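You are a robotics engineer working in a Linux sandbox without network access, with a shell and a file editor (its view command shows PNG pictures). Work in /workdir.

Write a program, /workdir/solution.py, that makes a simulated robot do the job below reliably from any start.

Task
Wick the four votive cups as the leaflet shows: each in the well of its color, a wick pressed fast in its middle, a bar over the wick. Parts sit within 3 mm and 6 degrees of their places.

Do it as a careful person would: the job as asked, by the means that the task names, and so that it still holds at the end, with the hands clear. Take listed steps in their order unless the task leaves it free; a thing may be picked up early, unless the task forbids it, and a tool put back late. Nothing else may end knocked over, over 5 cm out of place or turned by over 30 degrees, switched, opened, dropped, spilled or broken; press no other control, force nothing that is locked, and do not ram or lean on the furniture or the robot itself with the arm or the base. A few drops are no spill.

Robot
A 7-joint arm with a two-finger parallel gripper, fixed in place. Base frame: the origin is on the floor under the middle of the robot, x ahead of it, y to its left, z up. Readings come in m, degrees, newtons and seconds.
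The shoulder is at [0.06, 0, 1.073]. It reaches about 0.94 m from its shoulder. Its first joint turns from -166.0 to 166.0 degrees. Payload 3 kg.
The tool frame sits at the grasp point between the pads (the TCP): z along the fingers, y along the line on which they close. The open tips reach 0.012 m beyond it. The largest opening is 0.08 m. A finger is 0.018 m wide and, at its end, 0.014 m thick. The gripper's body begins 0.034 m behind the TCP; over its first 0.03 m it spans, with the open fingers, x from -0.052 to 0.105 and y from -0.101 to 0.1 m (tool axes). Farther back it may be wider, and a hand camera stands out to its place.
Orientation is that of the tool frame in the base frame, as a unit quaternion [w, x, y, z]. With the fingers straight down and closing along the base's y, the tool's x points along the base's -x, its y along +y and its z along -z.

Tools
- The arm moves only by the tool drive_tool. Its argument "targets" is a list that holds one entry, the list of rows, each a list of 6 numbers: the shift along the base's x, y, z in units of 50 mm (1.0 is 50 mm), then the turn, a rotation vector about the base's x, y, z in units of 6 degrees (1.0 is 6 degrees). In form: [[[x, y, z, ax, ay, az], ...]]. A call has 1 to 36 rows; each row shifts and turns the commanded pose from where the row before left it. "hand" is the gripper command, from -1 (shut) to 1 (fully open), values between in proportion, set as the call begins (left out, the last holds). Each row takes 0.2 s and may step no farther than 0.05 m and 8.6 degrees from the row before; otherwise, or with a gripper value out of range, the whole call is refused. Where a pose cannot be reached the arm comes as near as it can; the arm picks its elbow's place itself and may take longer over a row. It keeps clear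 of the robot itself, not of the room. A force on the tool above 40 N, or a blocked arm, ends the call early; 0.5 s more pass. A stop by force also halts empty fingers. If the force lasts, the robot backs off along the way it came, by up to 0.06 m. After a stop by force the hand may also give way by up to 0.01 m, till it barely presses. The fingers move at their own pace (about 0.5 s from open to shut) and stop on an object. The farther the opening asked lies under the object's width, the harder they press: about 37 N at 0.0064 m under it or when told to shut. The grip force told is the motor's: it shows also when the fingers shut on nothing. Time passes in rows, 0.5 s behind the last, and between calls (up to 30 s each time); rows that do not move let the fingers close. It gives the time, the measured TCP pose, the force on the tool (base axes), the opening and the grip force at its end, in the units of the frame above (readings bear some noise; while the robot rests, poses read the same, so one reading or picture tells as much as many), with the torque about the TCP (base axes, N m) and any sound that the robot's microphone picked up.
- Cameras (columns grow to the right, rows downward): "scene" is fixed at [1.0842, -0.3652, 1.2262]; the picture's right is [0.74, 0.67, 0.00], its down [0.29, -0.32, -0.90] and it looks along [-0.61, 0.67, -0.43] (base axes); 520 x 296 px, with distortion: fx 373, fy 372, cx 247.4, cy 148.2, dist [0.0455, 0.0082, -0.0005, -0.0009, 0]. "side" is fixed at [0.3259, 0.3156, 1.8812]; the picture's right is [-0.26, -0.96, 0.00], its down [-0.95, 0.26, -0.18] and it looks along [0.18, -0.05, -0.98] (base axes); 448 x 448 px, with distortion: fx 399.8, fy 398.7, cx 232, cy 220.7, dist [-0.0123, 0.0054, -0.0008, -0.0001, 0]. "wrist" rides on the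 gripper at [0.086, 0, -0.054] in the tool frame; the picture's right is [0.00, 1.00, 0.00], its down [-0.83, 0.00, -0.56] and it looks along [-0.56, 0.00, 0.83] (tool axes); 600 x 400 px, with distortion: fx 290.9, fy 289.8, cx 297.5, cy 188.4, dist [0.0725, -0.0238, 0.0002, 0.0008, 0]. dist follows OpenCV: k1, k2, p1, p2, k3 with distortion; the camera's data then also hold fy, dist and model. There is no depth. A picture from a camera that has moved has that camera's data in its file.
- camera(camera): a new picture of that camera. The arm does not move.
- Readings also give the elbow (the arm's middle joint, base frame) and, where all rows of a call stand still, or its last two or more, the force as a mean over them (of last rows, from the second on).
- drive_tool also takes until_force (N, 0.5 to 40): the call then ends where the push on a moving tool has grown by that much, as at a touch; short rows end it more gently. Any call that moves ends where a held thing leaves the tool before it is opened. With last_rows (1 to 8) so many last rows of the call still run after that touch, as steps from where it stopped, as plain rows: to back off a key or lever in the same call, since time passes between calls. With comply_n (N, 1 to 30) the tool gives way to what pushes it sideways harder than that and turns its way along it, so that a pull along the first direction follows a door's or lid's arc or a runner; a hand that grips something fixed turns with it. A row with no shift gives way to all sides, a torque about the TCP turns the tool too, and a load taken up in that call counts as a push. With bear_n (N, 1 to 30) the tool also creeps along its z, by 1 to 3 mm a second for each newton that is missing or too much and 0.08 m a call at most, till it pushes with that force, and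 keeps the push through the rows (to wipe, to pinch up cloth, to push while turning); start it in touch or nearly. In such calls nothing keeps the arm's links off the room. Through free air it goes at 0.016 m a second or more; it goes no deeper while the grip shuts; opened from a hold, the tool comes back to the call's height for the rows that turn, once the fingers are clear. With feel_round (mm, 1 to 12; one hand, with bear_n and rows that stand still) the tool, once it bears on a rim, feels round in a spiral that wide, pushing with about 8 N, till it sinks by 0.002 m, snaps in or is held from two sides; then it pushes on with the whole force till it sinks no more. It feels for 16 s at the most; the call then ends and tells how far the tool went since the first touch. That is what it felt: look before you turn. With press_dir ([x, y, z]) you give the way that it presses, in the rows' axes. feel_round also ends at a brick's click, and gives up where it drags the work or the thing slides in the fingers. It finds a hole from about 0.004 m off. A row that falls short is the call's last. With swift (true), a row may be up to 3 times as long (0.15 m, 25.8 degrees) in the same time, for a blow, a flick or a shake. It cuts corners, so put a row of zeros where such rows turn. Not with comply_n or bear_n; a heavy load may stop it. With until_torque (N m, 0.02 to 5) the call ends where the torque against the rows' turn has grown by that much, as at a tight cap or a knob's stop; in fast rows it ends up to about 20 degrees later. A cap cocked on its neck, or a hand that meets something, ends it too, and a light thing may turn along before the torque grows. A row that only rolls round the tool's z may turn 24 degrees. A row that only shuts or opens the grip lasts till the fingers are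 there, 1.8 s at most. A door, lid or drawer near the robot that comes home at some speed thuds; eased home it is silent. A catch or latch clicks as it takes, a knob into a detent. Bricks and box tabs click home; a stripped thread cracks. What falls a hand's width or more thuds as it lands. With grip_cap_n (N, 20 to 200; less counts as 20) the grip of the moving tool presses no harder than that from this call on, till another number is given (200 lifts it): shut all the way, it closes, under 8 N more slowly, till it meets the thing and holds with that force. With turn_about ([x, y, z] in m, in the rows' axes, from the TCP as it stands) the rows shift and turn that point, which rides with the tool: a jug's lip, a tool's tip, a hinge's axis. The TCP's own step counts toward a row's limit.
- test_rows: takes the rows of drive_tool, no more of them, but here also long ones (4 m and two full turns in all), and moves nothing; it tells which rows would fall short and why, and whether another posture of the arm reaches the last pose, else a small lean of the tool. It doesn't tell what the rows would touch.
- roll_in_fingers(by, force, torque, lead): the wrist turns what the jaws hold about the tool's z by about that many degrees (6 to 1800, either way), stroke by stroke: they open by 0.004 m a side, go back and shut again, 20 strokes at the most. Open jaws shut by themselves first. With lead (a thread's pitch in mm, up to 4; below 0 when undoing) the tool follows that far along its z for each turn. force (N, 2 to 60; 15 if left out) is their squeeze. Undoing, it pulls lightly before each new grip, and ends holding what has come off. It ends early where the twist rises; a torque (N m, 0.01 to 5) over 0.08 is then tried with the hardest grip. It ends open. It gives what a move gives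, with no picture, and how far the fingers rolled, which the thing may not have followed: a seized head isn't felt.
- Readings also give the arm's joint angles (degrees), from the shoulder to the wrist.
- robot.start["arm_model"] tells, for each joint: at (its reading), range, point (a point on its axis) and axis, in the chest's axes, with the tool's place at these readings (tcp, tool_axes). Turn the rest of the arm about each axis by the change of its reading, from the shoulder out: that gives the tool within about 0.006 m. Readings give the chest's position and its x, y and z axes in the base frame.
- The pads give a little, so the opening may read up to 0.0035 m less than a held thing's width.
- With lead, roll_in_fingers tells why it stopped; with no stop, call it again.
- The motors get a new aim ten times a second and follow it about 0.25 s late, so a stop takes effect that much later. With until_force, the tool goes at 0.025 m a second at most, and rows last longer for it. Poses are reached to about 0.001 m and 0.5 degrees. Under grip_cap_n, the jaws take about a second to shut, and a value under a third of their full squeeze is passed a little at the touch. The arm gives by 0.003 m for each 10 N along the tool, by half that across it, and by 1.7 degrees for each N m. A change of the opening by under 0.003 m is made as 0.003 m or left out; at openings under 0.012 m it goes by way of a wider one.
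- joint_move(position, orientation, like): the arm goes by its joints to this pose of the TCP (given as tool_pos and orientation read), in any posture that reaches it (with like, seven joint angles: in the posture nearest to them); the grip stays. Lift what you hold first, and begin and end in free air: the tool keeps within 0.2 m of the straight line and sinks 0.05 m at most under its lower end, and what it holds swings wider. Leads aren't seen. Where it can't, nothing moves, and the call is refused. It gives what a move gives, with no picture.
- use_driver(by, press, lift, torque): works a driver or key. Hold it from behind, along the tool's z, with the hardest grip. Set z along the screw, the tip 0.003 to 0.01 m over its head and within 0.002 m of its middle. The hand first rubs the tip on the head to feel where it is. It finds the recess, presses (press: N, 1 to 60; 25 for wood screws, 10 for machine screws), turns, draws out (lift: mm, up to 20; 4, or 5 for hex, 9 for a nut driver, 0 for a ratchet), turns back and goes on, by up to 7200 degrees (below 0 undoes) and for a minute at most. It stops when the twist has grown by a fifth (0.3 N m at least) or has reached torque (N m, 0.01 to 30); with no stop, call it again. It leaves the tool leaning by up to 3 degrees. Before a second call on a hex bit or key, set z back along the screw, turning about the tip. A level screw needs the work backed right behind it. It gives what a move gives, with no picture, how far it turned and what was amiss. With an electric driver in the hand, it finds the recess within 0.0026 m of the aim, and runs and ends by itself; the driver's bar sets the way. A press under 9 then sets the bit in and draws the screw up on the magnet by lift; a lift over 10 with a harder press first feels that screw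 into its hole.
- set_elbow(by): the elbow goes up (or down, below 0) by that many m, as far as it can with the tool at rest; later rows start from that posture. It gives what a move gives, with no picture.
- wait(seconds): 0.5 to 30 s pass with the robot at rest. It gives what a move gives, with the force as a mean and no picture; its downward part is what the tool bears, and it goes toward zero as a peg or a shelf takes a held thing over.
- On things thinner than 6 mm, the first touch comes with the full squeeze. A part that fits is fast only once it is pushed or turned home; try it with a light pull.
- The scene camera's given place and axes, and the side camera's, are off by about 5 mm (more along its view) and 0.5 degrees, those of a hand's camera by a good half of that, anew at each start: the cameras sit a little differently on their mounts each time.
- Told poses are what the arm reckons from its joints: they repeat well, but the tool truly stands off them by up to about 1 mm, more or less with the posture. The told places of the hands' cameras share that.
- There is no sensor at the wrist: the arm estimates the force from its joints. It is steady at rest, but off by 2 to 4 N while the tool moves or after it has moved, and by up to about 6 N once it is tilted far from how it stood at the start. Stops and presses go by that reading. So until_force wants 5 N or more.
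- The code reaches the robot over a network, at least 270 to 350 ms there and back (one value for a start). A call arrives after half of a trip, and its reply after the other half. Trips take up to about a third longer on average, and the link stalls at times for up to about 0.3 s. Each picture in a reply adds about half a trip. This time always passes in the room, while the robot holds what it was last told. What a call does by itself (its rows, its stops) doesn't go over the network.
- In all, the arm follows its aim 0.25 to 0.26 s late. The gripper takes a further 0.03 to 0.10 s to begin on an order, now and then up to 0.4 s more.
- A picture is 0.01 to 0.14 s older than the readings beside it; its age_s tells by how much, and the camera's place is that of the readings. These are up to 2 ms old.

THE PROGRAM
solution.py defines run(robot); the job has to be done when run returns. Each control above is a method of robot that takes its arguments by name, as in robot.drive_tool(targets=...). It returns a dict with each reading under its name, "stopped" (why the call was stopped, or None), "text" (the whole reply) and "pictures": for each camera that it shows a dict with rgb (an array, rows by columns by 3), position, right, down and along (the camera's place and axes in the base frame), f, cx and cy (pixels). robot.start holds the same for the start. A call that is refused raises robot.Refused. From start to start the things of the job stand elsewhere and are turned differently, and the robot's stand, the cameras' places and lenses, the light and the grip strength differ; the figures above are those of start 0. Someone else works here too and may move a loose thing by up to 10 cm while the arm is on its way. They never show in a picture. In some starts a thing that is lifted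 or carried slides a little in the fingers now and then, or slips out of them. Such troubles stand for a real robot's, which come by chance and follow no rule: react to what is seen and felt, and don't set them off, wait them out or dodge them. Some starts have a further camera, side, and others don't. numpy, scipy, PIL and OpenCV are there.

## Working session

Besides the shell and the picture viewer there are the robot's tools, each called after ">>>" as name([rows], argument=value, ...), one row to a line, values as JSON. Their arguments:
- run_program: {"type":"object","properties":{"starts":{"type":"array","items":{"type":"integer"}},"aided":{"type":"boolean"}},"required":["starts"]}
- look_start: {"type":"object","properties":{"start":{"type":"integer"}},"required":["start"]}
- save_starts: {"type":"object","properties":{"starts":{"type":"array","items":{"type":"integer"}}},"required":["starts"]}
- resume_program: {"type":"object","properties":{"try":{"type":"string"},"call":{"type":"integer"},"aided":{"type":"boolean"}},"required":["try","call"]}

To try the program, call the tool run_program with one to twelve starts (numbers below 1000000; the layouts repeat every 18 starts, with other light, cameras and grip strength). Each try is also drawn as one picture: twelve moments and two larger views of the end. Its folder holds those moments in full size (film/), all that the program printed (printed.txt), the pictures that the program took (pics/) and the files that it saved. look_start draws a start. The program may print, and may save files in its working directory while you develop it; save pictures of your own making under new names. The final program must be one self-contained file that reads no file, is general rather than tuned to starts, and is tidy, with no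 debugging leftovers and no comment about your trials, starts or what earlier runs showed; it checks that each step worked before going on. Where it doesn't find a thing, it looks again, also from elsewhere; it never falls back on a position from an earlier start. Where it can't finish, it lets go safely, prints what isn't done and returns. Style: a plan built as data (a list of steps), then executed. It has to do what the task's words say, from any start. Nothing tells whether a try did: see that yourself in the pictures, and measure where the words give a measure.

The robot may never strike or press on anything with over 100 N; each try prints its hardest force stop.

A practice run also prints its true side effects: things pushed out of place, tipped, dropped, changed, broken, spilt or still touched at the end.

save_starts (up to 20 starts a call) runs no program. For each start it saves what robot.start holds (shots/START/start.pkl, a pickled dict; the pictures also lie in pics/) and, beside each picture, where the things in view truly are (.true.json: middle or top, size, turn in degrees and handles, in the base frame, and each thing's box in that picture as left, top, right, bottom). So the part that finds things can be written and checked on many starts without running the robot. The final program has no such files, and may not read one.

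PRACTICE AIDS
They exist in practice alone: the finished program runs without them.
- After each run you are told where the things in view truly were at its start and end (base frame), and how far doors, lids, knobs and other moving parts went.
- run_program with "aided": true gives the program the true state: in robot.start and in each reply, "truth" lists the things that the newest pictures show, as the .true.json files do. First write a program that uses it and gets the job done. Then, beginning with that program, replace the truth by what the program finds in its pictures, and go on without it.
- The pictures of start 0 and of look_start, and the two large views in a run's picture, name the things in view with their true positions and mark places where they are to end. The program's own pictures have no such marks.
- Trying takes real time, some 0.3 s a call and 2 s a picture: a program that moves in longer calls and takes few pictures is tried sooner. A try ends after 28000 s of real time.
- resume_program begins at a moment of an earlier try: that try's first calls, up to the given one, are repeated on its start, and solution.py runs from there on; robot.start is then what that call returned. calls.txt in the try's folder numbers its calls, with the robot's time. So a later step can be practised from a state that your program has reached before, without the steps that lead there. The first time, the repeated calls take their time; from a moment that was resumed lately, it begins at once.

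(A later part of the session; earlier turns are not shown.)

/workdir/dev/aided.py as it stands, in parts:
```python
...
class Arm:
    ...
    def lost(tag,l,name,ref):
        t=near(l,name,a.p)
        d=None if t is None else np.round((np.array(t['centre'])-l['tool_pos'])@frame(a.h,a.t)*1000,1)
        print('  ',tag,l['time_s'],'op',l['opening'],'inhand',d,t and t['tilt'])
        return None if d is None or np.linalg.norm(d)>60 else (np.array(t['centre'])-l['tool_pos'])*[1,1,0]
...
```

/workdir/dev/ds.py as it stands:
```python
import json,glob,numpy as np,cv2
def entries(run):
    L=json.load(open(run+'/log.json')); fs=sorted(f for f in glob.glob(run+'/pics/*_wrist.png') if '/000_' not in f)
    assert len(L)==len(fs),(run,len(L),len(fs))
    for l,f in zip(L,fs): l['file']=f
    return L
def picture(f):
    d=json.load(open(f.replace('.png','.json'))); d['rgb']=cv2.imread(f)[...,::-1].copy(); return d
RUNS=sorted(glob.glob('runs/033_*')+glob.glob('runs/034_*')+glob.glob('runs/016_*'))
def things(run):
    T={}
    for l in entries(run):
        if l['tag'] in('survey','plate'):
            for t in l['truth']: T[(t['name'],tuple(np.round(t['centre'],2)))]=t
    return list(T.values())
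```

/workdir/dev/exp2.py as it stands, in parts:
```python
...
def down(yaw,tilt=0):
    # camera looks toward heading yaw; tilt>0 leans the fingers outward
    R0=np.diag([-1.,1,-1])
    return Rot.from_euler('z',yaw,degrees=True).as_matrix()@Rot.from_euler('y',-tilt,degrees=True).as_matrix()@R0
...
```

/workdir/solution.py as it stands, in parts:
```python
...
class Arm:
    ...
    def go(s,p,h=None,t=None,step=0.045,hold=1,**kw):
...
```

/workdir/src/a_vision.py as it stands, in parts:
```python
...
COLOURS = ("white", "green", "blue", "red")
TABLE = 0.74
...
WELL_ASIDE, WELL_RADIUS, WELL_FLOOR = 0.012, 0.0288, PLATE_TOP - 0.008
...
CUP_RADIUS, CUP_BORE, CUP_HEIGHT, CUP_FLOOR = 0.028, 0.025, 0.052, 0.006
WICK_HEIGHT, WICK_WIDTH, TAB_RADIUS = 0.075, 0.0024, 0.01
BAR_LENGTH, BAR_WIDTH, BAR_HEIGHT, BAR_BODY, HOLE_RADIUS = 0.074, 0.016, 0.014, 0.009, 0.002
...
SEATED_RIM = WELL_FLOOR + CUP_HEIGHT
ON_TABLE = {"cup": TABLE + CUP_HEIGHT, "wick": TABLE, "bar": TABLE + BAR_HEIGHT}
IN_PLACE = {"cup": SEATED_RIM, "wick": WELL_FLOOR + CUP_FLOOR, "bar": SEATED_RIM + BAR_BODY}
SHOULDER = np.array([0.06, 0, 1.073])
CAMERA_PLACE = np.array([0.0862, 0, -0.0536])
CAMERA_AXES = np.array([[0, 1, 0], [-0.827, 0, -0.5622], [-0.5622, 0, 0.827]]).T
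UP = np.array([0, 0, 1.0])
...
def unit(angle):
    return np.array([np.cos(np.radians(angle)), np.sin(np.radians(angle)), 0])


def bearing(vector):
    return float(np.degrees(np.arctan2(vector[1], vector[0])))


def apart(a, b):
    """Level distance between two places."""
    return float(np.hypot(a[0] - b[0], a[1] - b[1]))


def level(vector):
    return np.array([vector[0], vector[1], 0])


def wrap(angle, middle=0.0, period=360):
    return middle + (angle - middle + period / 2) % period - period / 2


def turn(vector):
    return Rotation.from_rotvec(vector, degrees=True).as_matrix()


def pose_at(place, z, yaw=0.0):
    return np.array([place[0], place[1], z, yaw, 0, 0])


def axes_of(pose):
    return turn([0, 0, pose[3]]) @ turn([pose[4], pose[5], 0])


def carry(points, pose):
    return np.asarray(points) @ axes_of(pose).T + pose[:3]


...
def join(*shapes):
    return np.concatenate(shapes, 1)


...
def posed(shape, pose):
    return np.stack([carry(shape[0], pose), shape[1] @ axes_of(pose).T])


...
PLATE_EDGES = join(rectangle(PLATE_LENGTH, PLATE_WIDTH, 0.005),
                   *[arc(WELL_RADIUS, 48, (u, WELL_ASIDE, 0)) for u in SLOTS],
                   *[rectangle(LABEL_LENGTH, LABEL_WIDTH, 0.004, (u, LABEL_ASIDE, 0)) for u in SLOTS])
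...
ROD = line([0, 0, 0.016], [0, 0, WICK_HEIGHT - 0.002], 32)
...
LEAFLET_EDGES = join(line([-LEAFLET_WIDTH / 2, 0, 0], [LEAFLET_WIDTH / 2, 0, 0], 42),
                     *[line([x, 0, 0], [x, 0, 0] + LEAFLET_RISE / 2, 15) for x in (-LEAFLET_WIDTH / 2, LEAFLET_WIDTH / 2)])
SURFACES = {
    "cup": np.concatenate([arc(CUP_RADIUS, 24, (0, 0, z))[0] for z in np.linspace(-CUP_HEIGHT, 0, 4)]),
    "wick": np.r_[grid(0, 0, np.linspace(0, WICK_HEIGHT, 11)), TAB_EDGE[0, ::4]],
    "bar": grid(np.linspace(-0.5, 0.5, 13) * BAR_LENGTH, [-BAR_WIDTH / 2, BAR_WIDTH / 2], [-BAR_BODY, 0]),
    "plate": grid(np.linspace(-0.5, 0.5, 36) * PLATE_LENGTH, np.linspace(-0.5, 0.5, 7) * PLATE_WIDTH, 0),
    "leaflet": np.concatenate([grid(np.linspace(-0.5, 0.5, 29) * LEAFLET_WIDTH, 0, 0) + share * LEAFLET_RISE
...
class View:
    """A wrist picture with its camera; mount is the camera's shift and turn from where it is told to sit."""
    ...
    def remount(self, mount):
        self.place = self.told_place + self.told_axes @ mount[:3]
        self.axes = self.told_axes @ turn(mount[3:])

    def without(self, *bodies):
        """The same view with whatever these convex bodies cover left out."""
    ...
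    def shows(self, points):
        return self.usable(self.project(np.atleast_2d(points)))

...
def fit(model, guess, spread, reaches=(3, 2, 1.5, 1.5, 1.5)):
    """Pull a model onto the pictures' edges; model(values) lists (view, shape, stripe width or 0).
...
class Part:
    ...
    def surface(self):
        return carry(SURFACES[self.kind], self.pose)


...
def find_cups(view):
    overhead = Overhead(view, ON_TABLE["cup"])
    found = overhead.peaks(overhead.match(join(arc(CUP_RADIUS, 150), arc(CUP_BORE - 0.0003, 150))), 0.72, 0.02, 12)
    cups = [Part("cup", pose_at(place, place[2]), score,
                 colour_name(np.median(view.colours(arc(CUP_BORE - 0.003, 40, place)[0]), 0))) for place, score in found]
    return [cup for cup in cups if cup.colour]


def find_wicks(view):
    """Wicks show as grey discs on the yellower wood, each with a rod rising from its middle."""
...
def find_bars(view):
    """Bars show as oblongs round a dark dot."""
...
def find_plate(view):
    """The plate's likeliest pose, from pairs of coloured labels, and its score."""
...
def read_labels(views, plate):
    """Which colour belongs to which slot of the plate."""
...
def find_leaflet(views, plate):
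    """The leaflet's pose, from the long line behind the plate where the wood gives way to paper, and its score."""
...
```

```bash
cd /workdir; cat > src/b_job.py <<'E'


# ------------------------------------------------------------------------------------------------------------- the arm

CRUISE = 0.925
FULL_STRETCH = 0.712
WRIST_TURN = (-105, 195)


class Setback(Exception):
    """A step went wrong, in a way that another attempt may mend."""


def stance_at(place, heading, tilt=0.0):
    """Where and how the hand stands: x, y, z, the way that its camera side faces away from, its fingers' tilt."""
    return np.array([place[0], place[1], place[2], heading, tilt])


def tool_axes(stance):
    return turn([0, 0, stance[3]]) @ turn([0, -stance[4], 0]) @ np.diag([-1.0, 1, -1])


def backed_off(stance, distance):
    return stance_at(stance[:3] - distance * tool_axes(stance)[:, 2], *stance[3:])


def raised(stance, z):
    return stance_at([*stance[:2], max(z, stance[2])], *stance[3:])


def azimuth(place):
    return bearing(place[:3] - SHOULDER)


def around(radius, angle, z):
    return level(SHOULDER) + radius * unit(angle) + z * UP


def heading_at(place, heading):
    """The heading, counted the way round that the wrist can turn at this place."""
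    return wrap(heading, azimuth(place) + np.mean(WRIST_TURN))


def reachable(stance):
    fingers = tool_axes(stance)[:, 2]
    span = SHOULDER - stance[:3] + 0.21 * fingers
    stretch = np.hypot(span @ fingers, np.linalg.norm(np.cross(span, fingers)) - 0.088)
    return 0.25 < stretch < FULL_STRETCH and WRIST_TURN[0] <= stance[3] - azimuth(stance) <= WRIST_TURN[1]


def sweep(start, goal, step=0.045):
    """Stances from start to goal, swinging round the robot."""
    ends = np.array([[apart(s, SHOULDER), azimuth(s), *s[2:]] for s in (start, goal)])
    change = ends[1] - ends[0]
    length = np.linalg.norm([change[0], np.radians(change[1]) * ends[:, 0].max(), change[2]])
    count = int(max(length / step, np.hypot(*change[3:]) / 7)) + 1
    return [stance_at(around(*values[:3]), *values[3:]) for values in np.linspace(*ends, count + 1)[1:]]


def hand_boxes(opening):
    """Middles and half sizes of boxes that enclose the hand, and its fingers unless the opening is None."""
    boxes = [[(-0.052, -0.101, -0.064), (0.105, 0.101, -0.034)],
             [(-0.06, -0.101, -0.13), (0.11, 0.101, -0.064)],
             [(-0.07, -0.07, -0.27), (0.07, 0.07, -0.13)]]
    for side in () if opening is None else (-1, 1):
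        gap = side * opening / 2
        boxes += [[(-0.009, gap, -0.007), (0.009, gap + side * 0.014, 0.012)],
                  [(-0.013, gap, -0.034), (0.013, gap + side * 0.026, -0.007)]]
    boxes = np.array(boxes)
    return boxes.mean(1), np.abs(boxes[:, 1] - boxes[:, 0]) / 2


def clearance(stance, opening, points):
    """The least gap between the hand and the points or the table."""
    axes, (middles, halves) = tool_axes(stance), hand_boxes(opening)
    local = (points - stance[:3]) @ axes
    gaps = np.linalg.norm(np.maximum(np.abs(local[:, None] - middles) - halves, 0), axis=-1)
    lowest = stance[2] + (middles[:3] @ axes[2] - halves[:3] @ np.abs(axes[2])).min()
    return float(min(gaps.min(initial=1.0), lowest - TABLE))


class Arm:
    def __init__(self, robot):
        self.robot, self.reading = robot, robot.start

    @property
    def place(self):
        return np.array(self.reading["tool_pos"])

    @property
    def axes(self):
        return Rotation.from_quat(np.roll(self.reading["orientation"], -1)).as_matrix()

    @property
    def stance(self):
        heading, fingers = heading_at(self.place, bearing(self.axes[:, 1]) - 90), self.axes[:, 2]
        return stance_at(self.place, heading, np.degrees(np.arctan2(fingers @ unit(heading), -fingers[2])))

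    @property
    def opening(self):
        return self.reading["opening"]

    def drive(self, moves, rest=1, opening=None, **options):
        """Run moves (shift, turn), then rest for some rows. Tells whether all of them ran."""
        rows = []
        for shift, twist in moves:
            count = int(max(np.linalg.norm(shift) / 0.049, np.linalg.norm(twist) / 8.5)) + 1
            rows += [(np.r_[shift / 0.05, twist / 6] / count).tolist()] * count
        rows += [[0.0] * 6] * rest
        if opening is not None:
            options["hand"] = float(opening / 0.04 - 1)
        for first in range(0, len(rows), 36):
            self.reading = self.robot.drive_tool(targets=[rows[first:first + 36]], **options)
            if self.reading["stopped"]:
                return False
        return True

    def follow(self, stances, opening=None):
        """Go through the stances in free air. Tells whether the last one was reached."""
        places = [self.place] + [stance[:3] for stance in stances]
        axes = [self.axes] + [tool_axes(stance) for stance in stances]
        twists = [Rotation.from_matrix(b @ a.T).as_rotvec(degrees=True) for a, b in zip(axes, axes[1:])]
        self.drive(zip(np.diff(places, axis=0), twists), opening=opening)
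        askew = np.degrees(Rotation.from_matrix(axes[-1] @ self.axes.T).magnitude())
        return np.linalg.norm(places[-1] - self.place) < 0.004 and askew < 2

    def shift(self, by, step=0.01, **options):
        count = int(np.linalg.norm(by) / step) + 1
        return self.drive([(by / count, np.zeros(3))] * count, **options)

    def ease(self, by):
        """Shift slowly and stop at a touch. Tells whether the way was free."""
        return self.shift(by, 0.003, until_force=6)

    def rise(self, z):
        if self.place[2] < z - 0.002:
            self.shift((z - self.place[2]) * UP, 0.02)

    def grip(self, opening):
        self.drive([], rest=3, opening=opening)

    def feel_in(self, force, radius):
        self.drive([], rest=2, bear_n=force, feel_round=radius)

    def lift_elbow(self):
        self.reading = {**self.reading, **self.robot.set_elbow(by=0.2)}

    def picture(self):
        return self.robot.camera(camera="wrist")["pictures"]["wrist"]


# ------------------------------------------------------------------------------------------------------ taking a thing

GRIP_HEIGHT = {"cup": -0.012, "wick": 0.067, "bar": 0.0055}
LOOK_DISTANCE, LAST_LOOK_DISTANCE = 0.1, 0.035
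LEAST_GAP, EASY_GAP = 0.004, 0.014


@dataclass
class Grip:
    """A way to take a part. Only a plain grip will do for placing it; with any other it is first set down handier."""
    turned: float
    tilt: float
    along: float
    opening: float
    width: float
    cost: float
    plain: bool

    def stance(self, part):
        place = part.pose[:3] + GRIP_HEIGHT[part.kind] * UP + self.along * unit(part.pose[3])
        return stance_at(place, heading_at(place, part.pose[3] + self.turned), self.tilt)


def grips_for(kind):
    if kind == "bar":
        tilts = (0, -10, 10, -20, -30, -38, -44)
        grips = [Grip(side + skew, tilt, along, 0.034 + 0.0003 * abs(skew), BAR_WIDTH,
                      abs(tilt) + 1.5 * abs(skew) + 800 * abs(along), not (skew or tilt or along))
                 for side in (0, 180) for skew in (0, -10, 10, -20, 20, -30, 30) for tilt in tilts
                 for along in (0, -0.012, 0.012, -0.024, 0.024)]
        return grips + [Grip(side, tilt, 0, 0.08, BAR_LENGTH, 45 + abs(tilt), False) for side in (90, 270) for tilt in tilts]
    opening, width, steepest = {"cup": (0.076, 2 * CUP_RADIUS, 30), "wick": (0.026, WICK_WIDTH, 45)}[kind]
    return [Grip(turned, tilt, 0, opening, width, abs(tilt), tilt == 0)
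            for turned in range(0, 360, 15) for tilt in (0, 10, -10, 20, -20, 30, -30, 38, -38, 45, -45) if abs(tilt) <= steepest]


GRIPS = {kind: grips_for(kind) for kind in GRIP_HEIGHT}


def grip_gap(part, grip, obstacles):
    """The hand's least gap to other things while it comes for the part and lifts it."""
    stance = grip.stance(part)
    way = [backed_off(stance, distance) for distance in (0, 0.03, 0.06, LOOK_DISTANCE)] + [raised(stance, stance[2] + 0.03)]
    if not all(map(reachable, way)) or clearance(stance, None, part.surface()) < LEAST_GAP:
        return 0.0
    near = obstacles[np.linalg.norm(obstacles - stance[:3], axis=1) < 0.35]
    return min(clearance(step, grip.opening, near) for step in way)


def best_grip(part, obstacles, plain_only=False):
    """The handiest grip that keeps clear of the obstacles, and its cost."""
    def effort(grip):
        return grip.cost + 30 * (not grip.plain) + abs(grip.stance(part)[3] - azimuth(part.pose)) / 30

    best = (None, np.inf)
    for grip in sorted((grip for grip in GRIPS[part.kind] if grip.plain or not plain_only), key=effort):
        if effort(grip) >= best[1]:
            break
        gap = grip_gap(part, grip, obstacles)
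        cost = effort(grip) + 6000 * max(EASY_GAP - gap, 0) + 200 * max(0.03 - gap, 0)
        if gap >= LEAST_GAP and cost < best[1]:
            best = grip, cost
    return best


# ------------------------------------------------------------------------------------------------------------- the job

LYING = {"cup": [0.003, 0.003, 0.0005, 0, 0.3, 0.3],
         "wick": [0.003, 0.003, 0.0003, 0, 0.5, 0.5],
         "bar": [0.003, 0.003, 0.0003, 3, 0, 0],
         "plate": [0.003, 0.003, 0.0003, 1, 0, 0]}
FREE = [0.003, 0.003, 0.003, 3, 2, 2]
GOOD_FIT = 0.4
PRESS_DEPTHS = (0.003, 0.0025, 0.002, 0.003, 0.0025, 0.004, 0.002, 0.003, 0.005, 0.0025, 0.007, 0.003)


class Job:
    def __init__(self, robot):
        self.arm = Arm(robot)
        self.mount = np.zeros(6)
        self.plate = self.leaflet = None
        self.slots, self.loose = {}, []
        self.placed = {colour: {} for colour in COLOURS}
        self.held = self.held_grip = None

    # Knowing where things are

    def look(self):
        return View(self.arm.picture(), self.mount, self.arm.opening)

    def look_from(self, stance):
        self.travel(stance)
        return self.look()

    def fixtures(self):
        """The plate, the leaflet and whatever is in place on the plate."""
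        return [part for part in (self.plate, self.leaflet) if part] + \
               [part for parts in self.placed.values() for part in parts.values()]

    def obstacles(self, but=None):
        return np.concatenate([part.surface() for part in self.fixtures() + self.loose if part is not but])

    def well(self, colour):
        return carry([self.slots[colour], WELL_ASIDE, 0], self.plate.pose)

    def still_loose(self, kind, colour=None):
        """How many parts of this kind should lie about."""
        unplaced = sum(kind not in self.placed[name] for name in ([colour] if colour else COLOURS))
        return unplaced - bool(self.held and (self.held.kind, self.held.colour) == (kind, colour))

    def known(self, kind, colour=None):
        return [part for part in self.loose if (part.kind, part.colour) == (kind, colour)]

    def missing(self):
        wanted = [("cup", colour) for colour in COLOURS] + [("wick", None), ("bar", None)]
        return [key for key in wanted
                if sum(not part.misses and part.score > 0.75 for part in self.known(*key)) < self.still_loose(*key)]

    def take_stock(self, view):
        """Bring the list of loose parts up to date with what the view shows."""
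        off_plate = view.without(*[part.surface() for part in self.fixtures()])
        cups = [cup for cup in find_cups(view) if min(apart(cup.pose, point) for point in self.plate.surface()) > 0.02]
        on_wood = off_plate.without(*[cup.surface() for cup in cups])
        sightings = cups + [part for part in find_wicks(view) + find_bars(view) if on_wood.shows(part.pose[:3])[0]]
        for part in self.loose:
            part.misses += bool((off_plate if part.kind == "cup" else on_wood).shows(part.surface()).all())
        for seen in sightings:
            seen.seen_from = float(np.linalg.norm(seen.pose[:3] - view.place))
            twin = next((part for part in self.loose if part.kind == seen.kind and apart(part.pose, seen.pose) < 0.014), None)
            if twin is None:
                self.loose.append(seen)
                continue
            if seen.seen_from < twin.seen_from or apart(twin.pose, seen.pose) > 0.005:
                seen.pose[3] = wrap(seen.pose[3], twin.pose[3], 180)
                twin.pose, twin.seen_from = seen.pose, seen.seen_from
            if seen.score > twin.score:
                twin.score, twin.colour = seen.score, seen.colour
            twin.misses = 0
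        for key in {(part.kind, part.colour) for part in self.loose}:
            surplus = sorted(self.known(*key), key=lambda part: (part.misses, -part.score))[self.still_loose(*key):]
            self.loose = [part for part in self.loose if not (part in surplus and part.misses)]

    def search(self, near):
        """Look from more and more places, beginning near there, till no part is missing."""
        angles = azimuth(self.plate.pose) + np.arange(-60, 61, 15)
        stances = [stance_at(around(radius, angle, z), angle, tilt) for angle in angles[np.abs(angles) < 135]
                   for radius, z, tilt in ((0.52, 1.05, -22), (0.64, 1.0, -8))]
        stances = [stance for stance in stances if clearance(stance, 0.08, self.leaflet.surface()) > 0.04]
        stances.sort(key=lambda stance: apart(stance, near))
        for stance in stances:
            if not self.missing():
                return
            self.take_stock(self.look_from(stance))

    def track_plate(self, view, *hidden):
        """Measure the plate anew in this view, and move what stands on it along. Tells whether it was there."""
        view = view.without(*hidden, *[part.surface() for parts in self.placed.values() for part in parts.values()])
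        pose, quality = measure("plate", view, self.plate.pose, LYING["plate"])
        if quality > 0.6:
            self.move_plate(pose)
        return quality > 0.6

    def move_plate(self, pose):
        for parts in self.placed.values():
            for part in parts.values():
                part.pose[:2] = carry((part.pose[:3] - self.plate.pose[:3]) @ axes_of(self.plate.pose), pose)[:2]
                part.pose[3] += wrap(pose[3] - self.plate.pose[3])
        self.plate.pose = pose

    def find_plate_again(self):
        middle = azimuth(self.plate.pose)
        for angle in middle + np.array([0, -15, 15, -30, 30]):
            view = self.look_from(stance_at(around(0.56, angle, 1.06), angle, -22))
            pose, score = find_plate(view)
            if score > 0.3:
                self.move_plate(measure("plate", view, pose, LYING["plate"])[0])
                return
        raise Setback("the plate is not to be seen")

    # Getting about

    def route(self, goal):
        """Stances that lead to the goal: up, across by a way that clears the leaflet, and down."""
        start = self.arm.stance
        over_start, over_goal = raised(start, CRUISE), raised(goal, CRUISE)
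        ways = [[over_start, over_goal]]
        for radius in (0.62, 0.54, 0.46):
            inner = [stance_at(around(min(radius, apart(s, SHOULDER)), azimuth(s), s[2]), *s[3:]) for s in ways[0]]
            ways.append([over_start, *inner, over_goal])
        for way in ways:
            across = [stance for a, b in zip(way, way[1:]) for stance in sweep(a, b)]
            if self.leaflet is None:
                break
            gaps = [clearance(stance, 0.08, self.leaflet.surface()) for stance in [over_start] + across]
            if min(gaps) > min(0.035, gaps[0] - 0.002, gaps[-1] - 0.002) and all(map(reachable, across[1:])):
                break
        return sweep(start, over_start, 0.03) + [over_start] + across + [over_goal] + sweep(over_goal, goal, 0.025)

    def travel(self, goal, opening=None):
        for _ in range(3):
            arrived = self.arm.follow(self.route(goal), opening)
            self.check_hold()
            if arrived:
                return
            self.arm.lift_elbow()
        raise Setback("the arm does not get where it should")

    def check_hold(self):
        if self.held and self.arm.opening < self.held_grip.width / 2:
            lost, self.held = self.held, None
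            self.arm.grip(self.held_grip.opening)
            self.arm.rise(CRUISE)
            self.search(self.arm.place)
            raise Setback(f"the {lost.kind} slipped out of the fingers")

    def held_pose(self):
        """Where the held part is if it has not slid."""
        stance = self.arm.stance
        yaw = stance[3] if self.held.kind == "bar" else 0
        return pose_at(stance, stance[2] - GRIP_HEIGHT[self.held.kind], yaw)

    # Fetching a part

    def choose(self, kind, colour):
        if (kind, colour) in self.missing():
            doubtful = sorted(self.known(kind, colour), key=lambda part: (-part.misses, part.score))
            self.search(doubtful[0].pose if doubtful else self.arm.place)
        options = [(part, *best_grip(part, self.obstacles(part))) for part in self.known(kind, colour)]
        options = [option for option in options if option[1]]
        if not options:
            raise Setback(f"there is no {kind} that the hand can get at")
        return min(options, key=lambda option: option[2] + 200 * (option[0].misses + max(0.8 - option[0].score, 0)))[:2]

    def confirm(self, part, view):
        """Measure a loose part closely. Tells whether it is still where it was."""
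        others = [other.surface() for other in self.fixtures() + self.loose
                  if other is not part and other.kind == "cup" and apart(other.pose, view.place) < apart(part.pose, view.place)]
        pose, quality = measure("whole cup" if part.kind == "cup" else part.kind, view.without(*others), part.pose, LYING[part.kind])
        if quality > GOOD_FIT:
            part.pose[[0, 1, 3]], part.seen_from = pose[[0, 1, 3]], float(np.linalg.norm(pose[:3] - view.place))
        return quality > GOOD_FIT

    def approach(self, part, grip):
        """Bring the open fingers round the part, looking on the way. Tells whether it is between them."""
        self.travel(backed_off(grip.stance(part), LOOK_DISTANCE), grip.opening)
        view = self.look()
        self.take_stock(view)
        if part not in self.loose:
            return False
        if not self.confirm(part, view):
            part.misses += 1
            if part.misses > 3:
                self.loose.remove(part)
            return False
        part.misses, part.score = 0, max(part.score, 0.8)
        if grip_gap(part, grip, self.obstacles(part)) < LEAST_GAP:
            return False
        between = self.arm.follow(sweep(self.arm.stance, backed_off(grip.stance(part), LAST_LOOK_DISTANCE), 0.015))
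        between = between and self.confirm(part, self.look())
        if between:
            self.arm.shift(level(backed_off(grip.stance(part), LAST_LOOK_DISTANCE)[:3] - self.arm.place))
            between = self.arm.ease(grip.stance(part)[:3] - self.arm.place) and self.confirm(part, self.look())
        if between and apart(grip.stance(part), self.arm.place) < 0.0025:
            return True
        self.back_away(grip.stance(part))
        return False

    def back_away(self, stance):
        fingers = tool_axes(stance)[:, 2]
        self.arm.shift(((stance[:3] - self.arm.place) @ fingers - LOOK_DISTANCE) * fingers, 0.015)

    def pick_up(self, part, grip):
        """Close on the part and lift it. Tells whether it is held."""
        self.arm.grip(0)
        if not grip.width / 2 < self.arm.opening < grip.width + 0.003:
            self.arm.grip(grip.opening)
            self.back_away(grip.stance(part))
            return False
        self.loose.remove(part)
        self.held, self.held_grip = part, grip
        self.arm.shift(0.02 * UP, 0.007, rest=0)
        self.check_hold()
        return True

    def free_spot(self):
        """A place on the table where the held part can be set down and then taken with a plain grip."""
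        part, grip, obstacles = self.held, self.held_grip, self.obstacles()
        table = Delaunay(np.r_[self.table_marks, self.plate.surface()][:, :2])
        spots = np.array([around(radius, angle, 0) for radius in np.arange(0.45, 0.73, 0.03) for angle in range(-30, 131, 3)])
        spots = [spot for spot in spots[table.find_simplex(spots[:, :2]) >= 0]
                 if np.linalg.norm(obstacles[:, :2] - spot[:2], axis=1).min() > 0.06]
        spots.sort(key=lambda spot: apart(spot, part.pose) + 3 * min(apart(spot, mark) for mark in self.table_marks))
        for margin in (0.03, EASY_GAP):
            for spot in spots:
                for twist in (0, 30, -30, 60, -60, 90, -90):
                    yaw = part.pose[3] + azimuth(spot) - azimuth(part.pose) + twist
                    laid = Part(part.kind, pose_at(spot, ON_TABLE[part.kind], yaw), 0.9, part.colour)
                    if grip_gap(laid, grip, obstacles) < min(margin, clearance(grip.stance(laid), None, laid.surface()) - 0.001):
                        continue
                    if best_grip(laid, obstacles, plain_only=True)[1] < 6:
                        return laid
        raise Setback("there is no free place on the table")

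    def set_down(self):
        """Put the held part on a free place of the table and leave it there."""
        laid, grip = self.free_spot(), self.held_grip
        stance = grip.stance(laid)
        self.travel(raised(stance, stance[2] + 0.02))
        self.arm.ease(stance[:3] + 0.001 * UP - self.arm.place)
        self.held = None
        self.arm.grip(grip.opening)
        self.back_away(stance)
        laid.pose[3] = {"bar": stance[3] + 90 * (grip.width == BAR_LENGTH)}.get(laid.kind, 0)
        self.loose.append(laid)

    def fetch(self, kind, colour=None):
        """End up holding such a part with a plain grip."""
        for _ in range(12):
            if self.held and self.held_grip.plain and (self.held.kind, self.held.colour) == (kind, colour):
                return
            if self.held:
                self.set_down()
            part, grip = self.choose(kind, colour)
            if self.approach(part, grip):
                self.pick_up(part, grip)
        raise Setback(f"no {kind} could be picked up")

    # Working over a well

    def station(self, colour, z):
        """The hand's stance over a well, with its fingers closing along the plate."""
        well = self.well(colour)
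        stances = [stance_at([*well[:2], 0.815], heading_at(well, self.plate.pose[3] + side)) for side in (-90, 90)]
        best = min(stances, key=lambda stance: abs(stance[3] - azimuth(well)) + 1000 * (not reachable(stance))
                   + 10000 * max(0.025 - clearance(stance, 0.03, self.leaflet.surface()), 0))
        return raised(best, z)

    def hover(self, colour, z):
        """Go over a well and make sure of the plate; gives the view from there."""
        for _ in range(3):
            view = self.look_from(self.station(colour, z))
            hidden = [carry(SURFACES[self.held.kind] * 1.15, self.held_pose())] if self.held else []
            if not self.track_plate(view, *hidden):
                self.find_plate_again()
            elif apart(self.well(colour), self.arm.place) < 0.004:
                return view
        raise Setback("the plate does not stay put")

    def measure_held(self, view, guess):
        kind = "whole cup" if self.held.kind == "cup" else self.held.kind
        search = (0.012, 0.002, 0) if kind == "wick" else (0.006, 0.001, 0.007)
        spread = FREE if kind == "bar" else np.multiply(FREE, [1, 1, 1, 0, 1, 1])
        pose, quality = measure(kind, view, guess, spread, search)
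        if quality < GOOD_FIT:
            self.check_hold()
            raise Setback(f"the {self.held.kind} does not show in the fingers")
        return pose

    def measure_rim(self, colour, view, spread=LYING["cup"], search=(0.003, 0.003, 0)):
        pose, quality = measure("cup", view, pose_at(self.well(colour), SEATED_RIM), spread, search)
        if quality < GOOD_FIT:
            raise Setback(f"the {colour} cup does not show in its well")
        return pose

    def line_up(self, miss_in, tolerance):
        """Shift sideways till the held part is over its aim; miss_in(view, held pose) tells what is left to go."""
        for _ in range(4):
            view = self.look()
            pose = self.measure_held(view, self.held_pose())
            miss = level(miss_in(view.without(carry(SURFACES[self.held.kind], pose)), pose))
            if np.linalg.norm(miss) > tolerance / 2:
                self.arm.shift(miss, 0.004)
            if np.linalg.norm(miss) < tolerance:
                break
        return pose

    def let_go(self, colour, opening):
        part, self.held = self.held, None
        self.arm.grip(opening)
        part.pose = pose_at(self.well(colour), IN_PLACE[part.kind], self.arm.stance[3] * (part.kind == "bar"))
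        self.placed[colour][part.kind] = part
        self.arm.shift(0.03 * UP, 0.006, rest=0)

    # The steps

    def survey(self):
        """Find the plate, the leaflet and the parts, and how the camera truly sits."""
        scene = self.arm.robot.start["pictures"]["scene"]
        eye, along = np.array(scene["position"]), np.array(scene["along"])
        middle = azimuth(eye + along * (TABLE - eye[2]) / along[2])
        views, angles = [], []

        def look_round(wanted):
            wanted = [angle for angle in np.clip(wanted, -125, 125) if all(abs(angle - done) > 9 for done in angles)]
            while wanted:
                angle = min(wanted[0], wanted[-1], key=lambda end: abs(end - azimuth(self.arm.place)))
                wanted = [other for other in wanted if abs(other - angle) > 9]
                views.append(self.look_from(stance_at(around(0.56, angle, 1.06), angle, -22)))
                angles.append(angle)

        for width in (20, 50, 110):
            look_round(middle + np.arange(-width, width + 1, 20))
            plate, score = max(map(find_plate, views), key=lambda found: found[1])
            if score > 0.45:
                break
        else:
            raise Setback("the plate is not to be seen")
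        look_round(azimuth(plate) + np.arange(-45, 46, 18))
        leaflet, score = find_leaflet(views, plate)
        if score < 0.5:
            raise Setback("the leaflet is not to be seen")
        self.plate, self.leaflet = Part("plate", plate), Part("leaflet", leaflet)

        views += [self.look_from(self.plate_view(twist)) for twist in (175, 90, 0, -90)]
        whole = [view for view in views if view.shows(posed(PLATE_EDGES, plate)[0]).mean() > 0.5]
        self.mount, self.plate.pose, quality = calibrate(whole, plate)
        for view in views:
            view.remount(self.mount)
        self.slots = read_labels(views, self.plate.pose)
        if quality < 0.6 or len(self.slots) < len(COLOURS):
            raise Setback("the plate's wells and labels cannot be made out")
        self.leaflet.pose = fit(lambda pose: [(view, posed(LEAFLET_EDGES, pose), 0) for view in views], leaflet,
                                [0.006, 0.006, 0, 1, 0, 0], (7, 5, 4, 3, 2, 2))[0] - np.r_[0.004 * unit(leaflet[3] + 90), 0, 0, 0]
        for view in views:
            self.take_stock(view)
        self.search(self.arm.place)
        self.table_marks = np.array([part.pose[:3] for part in self.loose if part.score > 0.75])

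    def plate_view(self, twist):
        """A stance that shows the plate to a hand turned by so much from straight out."""
        outward = azimuth(self.plate.pose)
        for inward in np.arange(0.04, 0.3, 0.02):
            for tilt in (-34, -20, -10, 0) if twist > 135 else (-20, -10, 0):
                axes = tool_axes([0, 0, 0, outward + twist, tilt])
                place = self.plate.pose[:3] - inward * unit(outward) - axes @ (CAMERA_PLACE + 0.26 * CAMERA_AXES[:, 2])
                stance = raised(stance_at(place, outward + twist, tilt), 0.93)
                if reachable(stance) and clearance(stance, 0.08, self.leaflet.surface()) > 0.04:
                    return stance
        raise Setback("there is no room to look at the plate")

    def seat_cup(self, colour):
        self.fetch("cup", colour)
        self.hover(colour, 0.88)
        self.arm.shift(self.well(colour) + (0.012 + CUP_HEIGHT + GRIP_HEIGHT["cup"]) * UP - self.arm.place, 0.015)

        def miss_in(view, cup):
            if not self.track_plate(view):
                raise Setback("the plate has moved")
            return self.well(colour) - carry([0, 0, -CUP_HEIGHT], cup)

        cup = self.line_up(miss_in, 0.0007)
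        seated = self.arm.place[2] + SEATED_RIM - cup[2]
        self.arm.ease((seated - 0.001 - self.arm.place[2]) * UP)
        if self.arm.place[2] > seated + 0.003:
            self.arm.feel_in(10, 4)
        self.check_hold()
        if self.arm.place[2] > seated + 0.003:
            raise Setback("the cup does not go into its well")
        self.let_go(colour, 0.066)
        self.inspect(colour)

    def fix_wick(self, colour):
        self.fetch("wick")
        self.hover(colour, 0.89)
        wick = self.line_up(lambda view, wick: self.measure_rim(colour, view)[:3] - wick[:3], 0.001)
        self.arm.shift((IN_PLACE["wick"] + 0.016 - wick[2]) * UP, 0.01)
        self.arm.ease(-0.0145 * UP)
        fast = False
        for depth in PRESS_DEPTHS:
            self.straighten_wick()
            fast = self.press_and_pull(colour, depth)
            if fast:
                break
            self.arm.shift(0.016 * UP, 0.005, rest=0)
            self.arm.ease(-0.0205 * UP)
        if not fast:
            self.straighten_wick()
            self.arm.shift(-0.002 * UP, 0.001, rest=2)
            print(f"The wick in the {colour} cup is pressed home, but did not stand the trial pull.")
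        self.let_go(colour, 0.018)
        self.inspect(colour)

    def straighten_wick(self):
        """Let the wick settle upright in the middle of the cup, and take it again."""
        self.check_hold()
        self.arm.grip(0.016)
        self.arm.shift((IN_PLACE["wick"] + GRIP_HEIGHT["wick"] - self.arm.place[2]) * UP)
        self.arm.grip(0)
        self.check_hold()

    def press_and_pull(self, colour, depth):
        """Press the wick down, then pull lightly. Tells whether the cup comes along."""
        movable = [0.002, 0.002, 0.003, 0, 1, 1]
        before = self.measure_rim(colour, self.look(), movable)
        self.arm.shift(-depth * UP, 0.001, rest=2)
        for lift in (depth + 0.003, 0.003):
            self.arm.shift(lift * UP, 0.0015)
            if self.measure_rim(colour, self.look(), movable, (0.001, 0.001, 0.007))[2] - before[2] > 0.0013:
                return True
        return False

    def wick_offset(self, colour):
        """Where the standing wick's tip is, from its cup's middle, as seen from either side of the held bar."""
        station, views, rims = self.station(colour, 0.872), [], []
        for side in (-1, 1):
            self.arm.shift(station[:3] + side * 0.04 * unit(station[3] + 90) - self.arm.place, 0.02)
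            views.append(self.look().without(carry(SURFACES["bar"] * 1.1, self.held_pose())))
            rims.append(self.measure_rim(colour, views[-1]))

        def model(offset):
            foot = (IN_PLACE["wick"] - SEATED_RIM) * UP
            return [(view, posed(ROD, np.r_[rim[:3] + foot, 0, 0, 0] + offset), WICK_WIDTH) for view, rim in zip(views, rims)]

        offset, quality = fit(model, np.zeros(6), [0.001, 0.001, 0, 0, 1.5, 1.5], (6, 4, 3, 2, 1.5, 1.5))
        if quality < GOOD_FIT:
            raise Setback(f"no wick stands upright in the {colour} cup")
        return level(carry([0, 0, WICK_HEIGHT - 0.015], offset))

    def lay_bar(self, colour):
        self.fetch("bar")
        self.hover(colour, 0.885)
        offset = self.wick_offset(colour)
        self.arm.shift(self.station(colour, 0.872)[:3] - self.arm.place, 0.02, rest=0)
        self.arm.shift(-0.011 * UP, 0.006)
        bar = self.line_up(lambda view, bar: self.measure_rim(colour, view)[:3] + offset - carry([0, 0, -0.007], bar), 0.0004)
        seated = self.arm.place[2] + IN_PLACE["bar"] - bar[2]
        self.arm.ease((seated - self.arm.place[2]) * UP)
        self.check_hold()
        if self.arm.place[2] > seated + 0.002:
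            raise Setback("the bar does not go down onto the cup")
        self.let_go(colour, 0.023)
        self.inspect(colour)

    def inspect(self, colour):
        """Check that what was put into this well sits as it should."""
        self.hover(colour, 0.885)

    def withdraw(self):
        self.arm.rise(CRUISE)
        angle = azimuth(self.arm.place)
        self.travel(stance_at(around(0.5, angle, 1.05), angle, -10), 0.08)


# ------------------------------------------------------------------------------------------------------------ the plan

@dataclass
class Step:
    name: str
    action: object
    arguments: tuple = ()
    needs: tuple = ()


PLAN = [
    Step("survey of the table", Job.survey),
    *[Step(f"{c} cup", Job.seat_cup, (c,), ("survey of the table",)) for c in COLOURS],
    *[Step(f"wick in the {c} cup", Job.fix_wick, (c,), (f"{c} cup",)) for c in COLOURS],
    *[Step(f"bar on the {c} cup", Job.lay_bar, (c,), (f"wick in the {c} cup",)) for c in COLOURS],
    Step("withdrawal of the hand", Job.withdraw),
]
ATTEMPTS = 4


def run(robot):
    job, done = Job(robot), set()
    for step in PLAN:
        for _ in range(ATTEMPTS * done.issuperset(step.needs)):
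            try:
                step.action(job, *step.arguments)
                done.add(step.name)
                break
            except (Setback, robot.Refused) as setback:
                print(f"{step.name}: {setback}")
                job.arm.rise(CRUISE)
    undone = [step.name for step in PLAN if step.name not in done]
    print("Not done: " + ", ".join(undone) if undone else "All four cups are wicked.")
E
cat > src/z_debug.py <<'E'


# ---- dev logging
import functools as _ft, json as _json, time as _time, traceback as _tb
np.set_printoptions(precision=4,suppress=True,linewidth=200)
_f=open('out.txt','w'); _S={'t':0,'n':0,'truth':None,'d':0}; _L=[]
def _log(*a): _f.write('%6.1f #%d '%(_S['t'],_S['n'])+'  '*_S['d']+' '.join(map(str,a))+'\n'); _f.flush()
_print=print
def print(*a): _log('PRINT',*a); _print(*a)
def _s(x):
    if isinstance(x,Part): return f'<{x.kind} {x.colour or ""} {np.round(x.pose[:4],4)} s{x.score:.2f} m{x.misses}>'
    if isinstance(x,Grip): return f'<g {x.turned} t{x.tilt} a{x.along} w{x.width}>'
    if isinstance(x,np.ndarray): return str(np.round(x,4)) if x.size<10 else 'arr'
    if isinstance(x,(tuple,list)): return '('+','.join(map(_s,x))+')' if len(x)<8 else 'list'
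    if isinstance(x,(float,np.floating)): return '%.4f'%x
    return str(x) if isinstance(x,(str,int,bool,np.bool_,type(None))) else ''
def _wrap(cls,name,enter=False):
    f=getattr(cls,name)
    @_ft.wraps(f)
    def g(self,*a,**k):
        if enter: _log('>',name,*map(_s,a))
        _S['d']+=enter
        try: r=f(self,*a,**k)
        finally: _S['d']-=enter
        if not enter or r is not None: _log('<' if enter else '=',name,*(() if enter else map(_s,a)),'->',_s(r))
        return r
    setattr(cls,name,g)
for _n in('survey','seat_cup','fix_wick','lay_bar','search','find_plate_again','set_down','approach','inspect','press_and_pull','line_up','wick_offset'): _wrap(Job,_n,True)
for _n in('pick_up','free_spot'): _wrap(Job,_n)
_wrap(Arm,'lift_elbow'); _wrap(Arm,'feel_in')
for _st in PLAN: _st.action=getattr(Job,_st.action.__name__)
def _near(kind,p):
    ts=[t for t in _S['truth'] or [] if kind.split()[-1] in t['name']]
    if not ts: return ''
    t=min(ts,key=lambda t:apart(t['centre'],p)); z=t['foot_top_z'][kind!='wick']
    return 'err %s tilt %s'%(np.round((p[:3]-[*t['centre'][:2],z])*1000,1),t['tilt'])
_measure=measure
def measure(kind,view,guess,spread,*a):
    p,q=_measure(kind,view,guess,spread,*a); _log('m',kind,'q%.2f'%q,'d',np.round((p-guess)*[1e3,1e3,1e3,1,1,1],1),'tool',np.round((p[:3]-view.tool)@view.tool_axes*1000,1) if apart(p,view.tool)<0.05 else '',_near(kind,p)); return p,q
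_cal=calibrate
def calibrate(v,p):
    r=_cal(v,p); _log('calibrate',len(v),_s(r)); _json.dump(r[0].tolist(),open('mount.json','w')); return r
_ts=Job.take_stock
def _take(self,view):
    b=set(map(id,self.loose)); old=list(self.loose); _ts(self,view)
    new=[p for p in self.loose if id(p) not in b]; gone=[p for p in old if p not in self.loose]
    if new or gone: _log('stock +',*map(_s,new),'-',*map(_s,gone))
Job.take_stock=_take
class _R:
    def __init__(s,r): s.r=r; s.start=r.start; s.Refused=r.Refused; s.last=r.start
    def __getattr__(s,n):
        def f(**k):
            l=getattr(s.r,n)(**k); _S['n']+=1; _S['t']=l.get('time_s',_S['t'])
            if 'truth' in l and n=='camera': _S['truth']=l['truth']
            if n=='camera': _L.append(dict(tag='x',n=_S['n'],truth=l.get('truth'),**{q:s.last[q] for q in('time_s','tool_pos','orientation','opening','joint angles')})); _json.dump(_L,open('log.json','w'))
            elif 'tool_pos' in l: s.last=l
            odd=[x for x in l.get('text','').split('\n') if any(w in x for w in('heard','short','left','leav'))]
            if l.get('stopped') or odd: _log('STOP',l.get('stopped'),odd,l.get('tool_pos'),l.get('force'),l.get('opening'),l.get('joint angles'))
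            return l
        return f
_run=run
def run(robot):
    try: _run(_R(robot))
    except Exception: _log(_tb.format_exc()); _print(_tb.format_exc()[-600:])
    _log('end')
E
cat > dev/build.sh <<'E'
#!/bin/sh
cd /workdir; cat src/a_vision.py src/b_job.py > sol.py
if [ "$1" = final ]; then cp sol.py solution.py; else cat sol.py src/z_debug.py $2 > solution.py; fi
python3 -c "import ast;ast.parse(open('/workdir/solution.py').read())"
E
chmod +x dev/build.sh; dev/build.sh; python3 -c "import sol"
```

```text
(no output)
```

>>> run_program(starts=[54,58,59,68], aided=true)

```text
start 54: the program ran to its end; ended at 729 s after 385 calls; force stops 0; side effects: none; picture: runs/035_start54/film.png
truly, at the start (base frame, m): pouring plate middle [0.602, 0.407, 0.75], turned 94.0 degrees; white votive cup middle [0.293, 0.68, 0.766], turned 23.0 degrees; votive wick middle [0.762, 0.277, 0.777], turned -44.0 degrees; centering bar middle [0.657, 0.154, 0.747], turned 17.0 degrees; green votive cup middle [0.422, 0.274, 0.766], turned -146.0 degrees; votive wick middle [0.798, 0.257, 0.777], turned -55.0 degrees; centering bar middle [0.862, 0.343, 0.747], turned 164.0 degrees; blue votive cup middle [0.44, 0.625, 0.766], turned -111.0 degrees; votive wick middle [0.838, 0.134, 0.777], turned -11.0 degrees; centering bar middle [0.725, 0.007, 0.747], turned 51.0 degrees; red votive cup middle [0.284, 0.474, 0.766], turned -29.0 degrees; votive wick middle [0.801, 0.091, 0.777], turned -57.0 degrees; centering bar middle [0.689, 0.107, 0.747], turned 54.0 degrees
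truly, at the end (base frame, m): pouring plate middle [0.602, 0.405, 0.75], turned 94.0 degrees; white votive cup middle [0.598, 0.275, 0.778], turned -49.0 degrees; votive wick middle [0.762, 0.277, 0.777], turned -44.0 degrees; centering bar middle [0.586, 0.447, 0.806], turned 4.0 degrees; green votive cup middle [0.593, 0.361, 0.778], turned -168.0 degrees; votive wick middle [0.585, 0.447, 0.796], turned -56.0 degrees; centering bar middle [0.862, 0.343, 0.747], turned 164.0 degrees; blue votive cup middle [0.586, 0.447, 0.778], turned -162.0 degrees; votive wick middle [0.598, 0.275, 0.795], turned 4.0 degrees; centering bar middle [0.598, 0.276, 0.806], turned 4.0 degrees; red votive cup middle [0.306, 0.483, 0.766], turned -31.0 degrees; votive wick middle [0.593, 0.361, 0.795], turned -56.0 degrees; centering bar middle [0.593, 0.361, 0.806], turned 4.0 degrees
truly, parts that move: blue mailer right inner wall turns from 90 (shut) to 0 (open) degrees: 0 at the start, 0 to 0 on the way, 0 at the end
red cup: the plate has moved
red cup: the plate has moved
red cup: the plate has moved
red cup: the plate has moved
Not done: red cup, wick in the red cup, bar on the red cup

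start 58: the program ran to its end; ended at 1039 s after 635 calls; force stops 0; side effects: none; picture: runs/035_start58/film.png
truly, at the start (base frame, m): pouring plate middle [0.011, 0.654, 0.75], turned 1.0 degrees; white votive cup middle [-0.153, 0.51, 0.766], turned 112.0 degrees; votive wick middle [0.274, 0.728, 0.777], turned 17.0 degrees; centering bar middle [0.361, 0.532, 0.747], turned 109.0 degrees; green votive cup middle [0.26, 0.593, 0.766], turned -113.0 degrees; votive wick middle [0.299, 0.528, 0.777], turned -14.0 degrees; centering bar middle [0.389, 0.724, 0.747], turned 25.0 degrees; blue votive cup middle [-0.057, 0.419, 0.766], turned 61.0 degrees; votive wick middle [0.439, 0.579, 0.777], turned 26.0 degrees; centering bar middle [0.433, 0.412, 0.747], turned 128.0 degrees; red votive cup middle [0.099, 0.507, 0.766], turned -19.0 degrees; votive wick middle [0.533, 0.517, 0.777], turned 75.0 degrees; centering bar middle [0.543, 0.405, 0.747], turned 93.0 degrees
truly, at the end (base frame, m): pouring plate middle [0.011, 0.654, 0.75], turned 1.0 degrees; white votive cup middle [-0.118, 0.663, 0.778], turned 83.0 degrees; votive wick middle [0.14, 0.667, 0.795], turned 31.0 degrees; centering bar middle [-0.119, 0.663, 0.806], turned 91.0 degrees; green votive cup middle [-0.033, 0.665, 0.778], turned 11.0 degrees; votive wick middle [-0.119, 0.662, 0.795], turned 30.0 degrees; centering bar middle [0.139, 0.668, 0.806], turned 91.0 degrees; blue votive cup middle [0.054, 0.666, 0.778], turned 52.0 degrees; votive wick middle [-0.033, 0.665, 0.796], turned 30.0 degrees; centering bar middle [0.054, 0.667, 0.806], turned 91.0 degrees; red votive cup middle [0.14, 0.667, 0.778], turned -18.0 degrees; votive wick middle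 [0.053, 0.666, 0.796], turned 91.0 degrees; centering bar middle [-0.033, 0.665, 0.806], turned 91.0 degrees
truly, parts that move: blue mailer right inner wall turns from 90 (shut) to 0 (open) degrees: 0 at the start, 0 to 0 on the way, 0 at the end
The wick in the white cup is pressed home, but did not stand the trial pull.
The wick in the green cup is pressed home, but did not stand the trial pull.
All four cups are wicked.

start 59: the program ran to its end; ended at 604 s after 370 calls; force stops 0; side effects: none; picture: runs/035_start59/film.png
truly, at the start (base frame, m): pouring plate middle [0.165, 0.588, 0.75], turned -165.0 degrees; white votive cup middle [-0.24, 0.633, 0.766], turned 113.0 degrees; votive wick middle [0.309, 0.722, 0.777], turned -15.0 degrees; centering bar middle [0.415, 0.501, 0.747], turned 90.0 degrees; green votive cup middle [-0.125, 0.729, 0.766], turned -5.0 degrees; votive wick middle [0.408, 0.68, 0.777], turned 7.0 degrees; centering bar middle [0.473, 0.764, 0.747], turned -55.0 degrees; blue votive cup middle [-0.301, 0.519, 0.766], turned 59.0 degrees; votive wick middle [0.408, 0.642, 0.777], turned -3.0 degrees; centering bar middle [0.468, 0.554, 0.747], turned -66.0 degrees; red votive cup middle [-0.085, 0.543, 0.766], turned -170.0 degrees; votive wick middle [0.456, 0.656, 0.777], turned -35.0 degrees; centering bar middle [0.518, 0.459, 0.747], turned 110.0 degrees
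truly, at the end (base frame, m): pouring plate middle [0.165, 0.588, 0.75], turned -165.0 degrees; white votive cup middle [0.293, 0.609, 0.778], turned 97.0 degrees; votive wick middle [0.293, 0.61, 0.795], turned -15.0 degrees; centering bar middle [0.21, 0.587, 0.806], turned 104.0 degrees; green votive cup middle [0.21, 0.587, 0.778], turned 10.0 degrees; votive wick middle [0.127, 0.566, 0.796], turned -15.0 degrees; centering bar middle [0.473, 0.764, 0.747], turned -55.0 degrees; blue votive cup middle [0.127, 0.566, 0.778], turned 45.0 degrees; votive wick middle [0.408, 0.642, 0.777], turned -3.0 degrees; centering bar middle [0.127, 0.566, 0.806], turned -75.0 degrees; red votive cup middle [-0.086, 0.55, 0.766], turned -170.0 degrees; votive wick middle [0.21, 0.586, 0.796], turned 45.0 degrees; centering bar middle [0.293, 0.61, 0.806], turned 104.0 degrees
truly, parts that move: blue mailer right inner wall turns from 90 (shut) to 0 (open) degrees: 0 at the start, 0 to 0 on the way, 0 at the end
red cup: the plate has moved
red cup: the plate has moved
red cup: the plate has moved
red cup: the plate has moved
Not done: red cup, wick in the red cup, bar on the red cup

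start 68: the program ran to its end; ended at 915 s after 529 calls; force stops 0; side effects: none; picture: runs/035_start68/film.png
truly, at the start (base frame, m): pouring plate middle [0.314, 0.509, 0.75], turned -94.0 degrees; white votive cup middle [0.055, 0.381, 0.766], turned -141.0 degrees; votive wick middle [0.479, 0.561, 0.777], turned -14.0 degrees; centering bar middle [0.466, 0.478, 0.747], turned -43.0 degrees; green votive cup middle [0.126, 0.502, 0.766], turned -54.0 degrees; votive wick middle [0.518, 0.601, 0.777], turned -11.0 degrees; centering bar middle [0.593, 0.514, 0.747], turned 83.0 degrees; blue votive cup middle [-0.115, 0.622, 0.766], turned 120.0 degrees; votive wick middle [0.607, 0.696, 0.777], turned -14.0 degrees; centering bar middle [0.548, 0.409, 0.747], turned 85.0 degrees; red votive cup middle [-0.06, 0.371, 0.766], turned -66.0 degrees; votive wick middle [0.718, 0.456, 0.777], turned 4.0 degrees; centering bar middle [0.639, 0.372, 0.747], turned 51.0 degrees
truly, at the end (base frame, m): pouring plate middle [0.314, 0.509, 0.75], turned -94.0 degrees; white votive cup middle [0.335, 0.636, 0.778], turned 126.0 degrees; votive wick middle [0.336, 0.636, 0.796], turned -64.0 degrees; centering bar middle [0.466, 0.478, 0.747], turned -43.0 degrees; green votive cup middle [0.328, 0.55, 0.778], turned -133.0 degrees; votive wick middle [0.328, 0.551, 0.796], turned -65.0 degrees; centering bar middle [0.593, 0.514, 0.747], turned 83.0 degrees; blue votive cup middle [0.322, 0.466, 0.778], turned 7.0 degrees; votive wick middle [0.142, 0.506, 0.777], turned -12.0 degrees; centering bar middle [0.548, 0.409, 0.747], turned 85.0 degrees; red votive cup middle [0.315, 0.38, 0.778], turned -175.0 degrees; votive wick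 middle [0.322, 0.467, 0.796], turned -4.0 degrees; centering bar middle [0.639, 0.372, 0.747], turned 51.0 degrees; leaflet middle [0.368, 0.865, 0.873], turned 0.0 degrees
truly, parts that move: blue mailer right inner wall turns from 90 (shut) to 0 (open) degrees: 0 at the start, 0 to 0 on the way, 0 at the end
red cup: the cup does not show in the fingers
wick in the red cup: the arm does not get where it should
wick in the red cup: the arm does not get where it should
wick in the red cup: the arm does not get where it should
wick in the red cup: the arm does not get where it should
bar on the white cup: the arm does not get where it should
bar on the white cup: the arm does not get where it should
bar on the white cup: the arm does not get where it should
bar on the white cup: the arm does not get where it should
bar on the green cup: the arm does not get where it should
bar on the green cup: the arm does not get where it should
bar on the green cup: the arm does not get where it should
bar on the green cup: the arm does not get where it should
bar on the blue cup: the arm does not get where it should
bar on the blue cup: the arm does not get where it should
bar on the blue cup: the arm does not get where it should
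bar on the blue cup: the arm does not get where it should
withdrawal of the hand: the arm does not get where it should
withdrawal of the hand: the arm does not get where it should
withdrawal of the hand: the arm does not get where it should
withdrawal of the hand: the arm does not get where it should
Not done: wick in the red cup, bar on the white cup, bar on the green cup, bar on the blue cup, bar on the red cup, withdrawal of the hand
```

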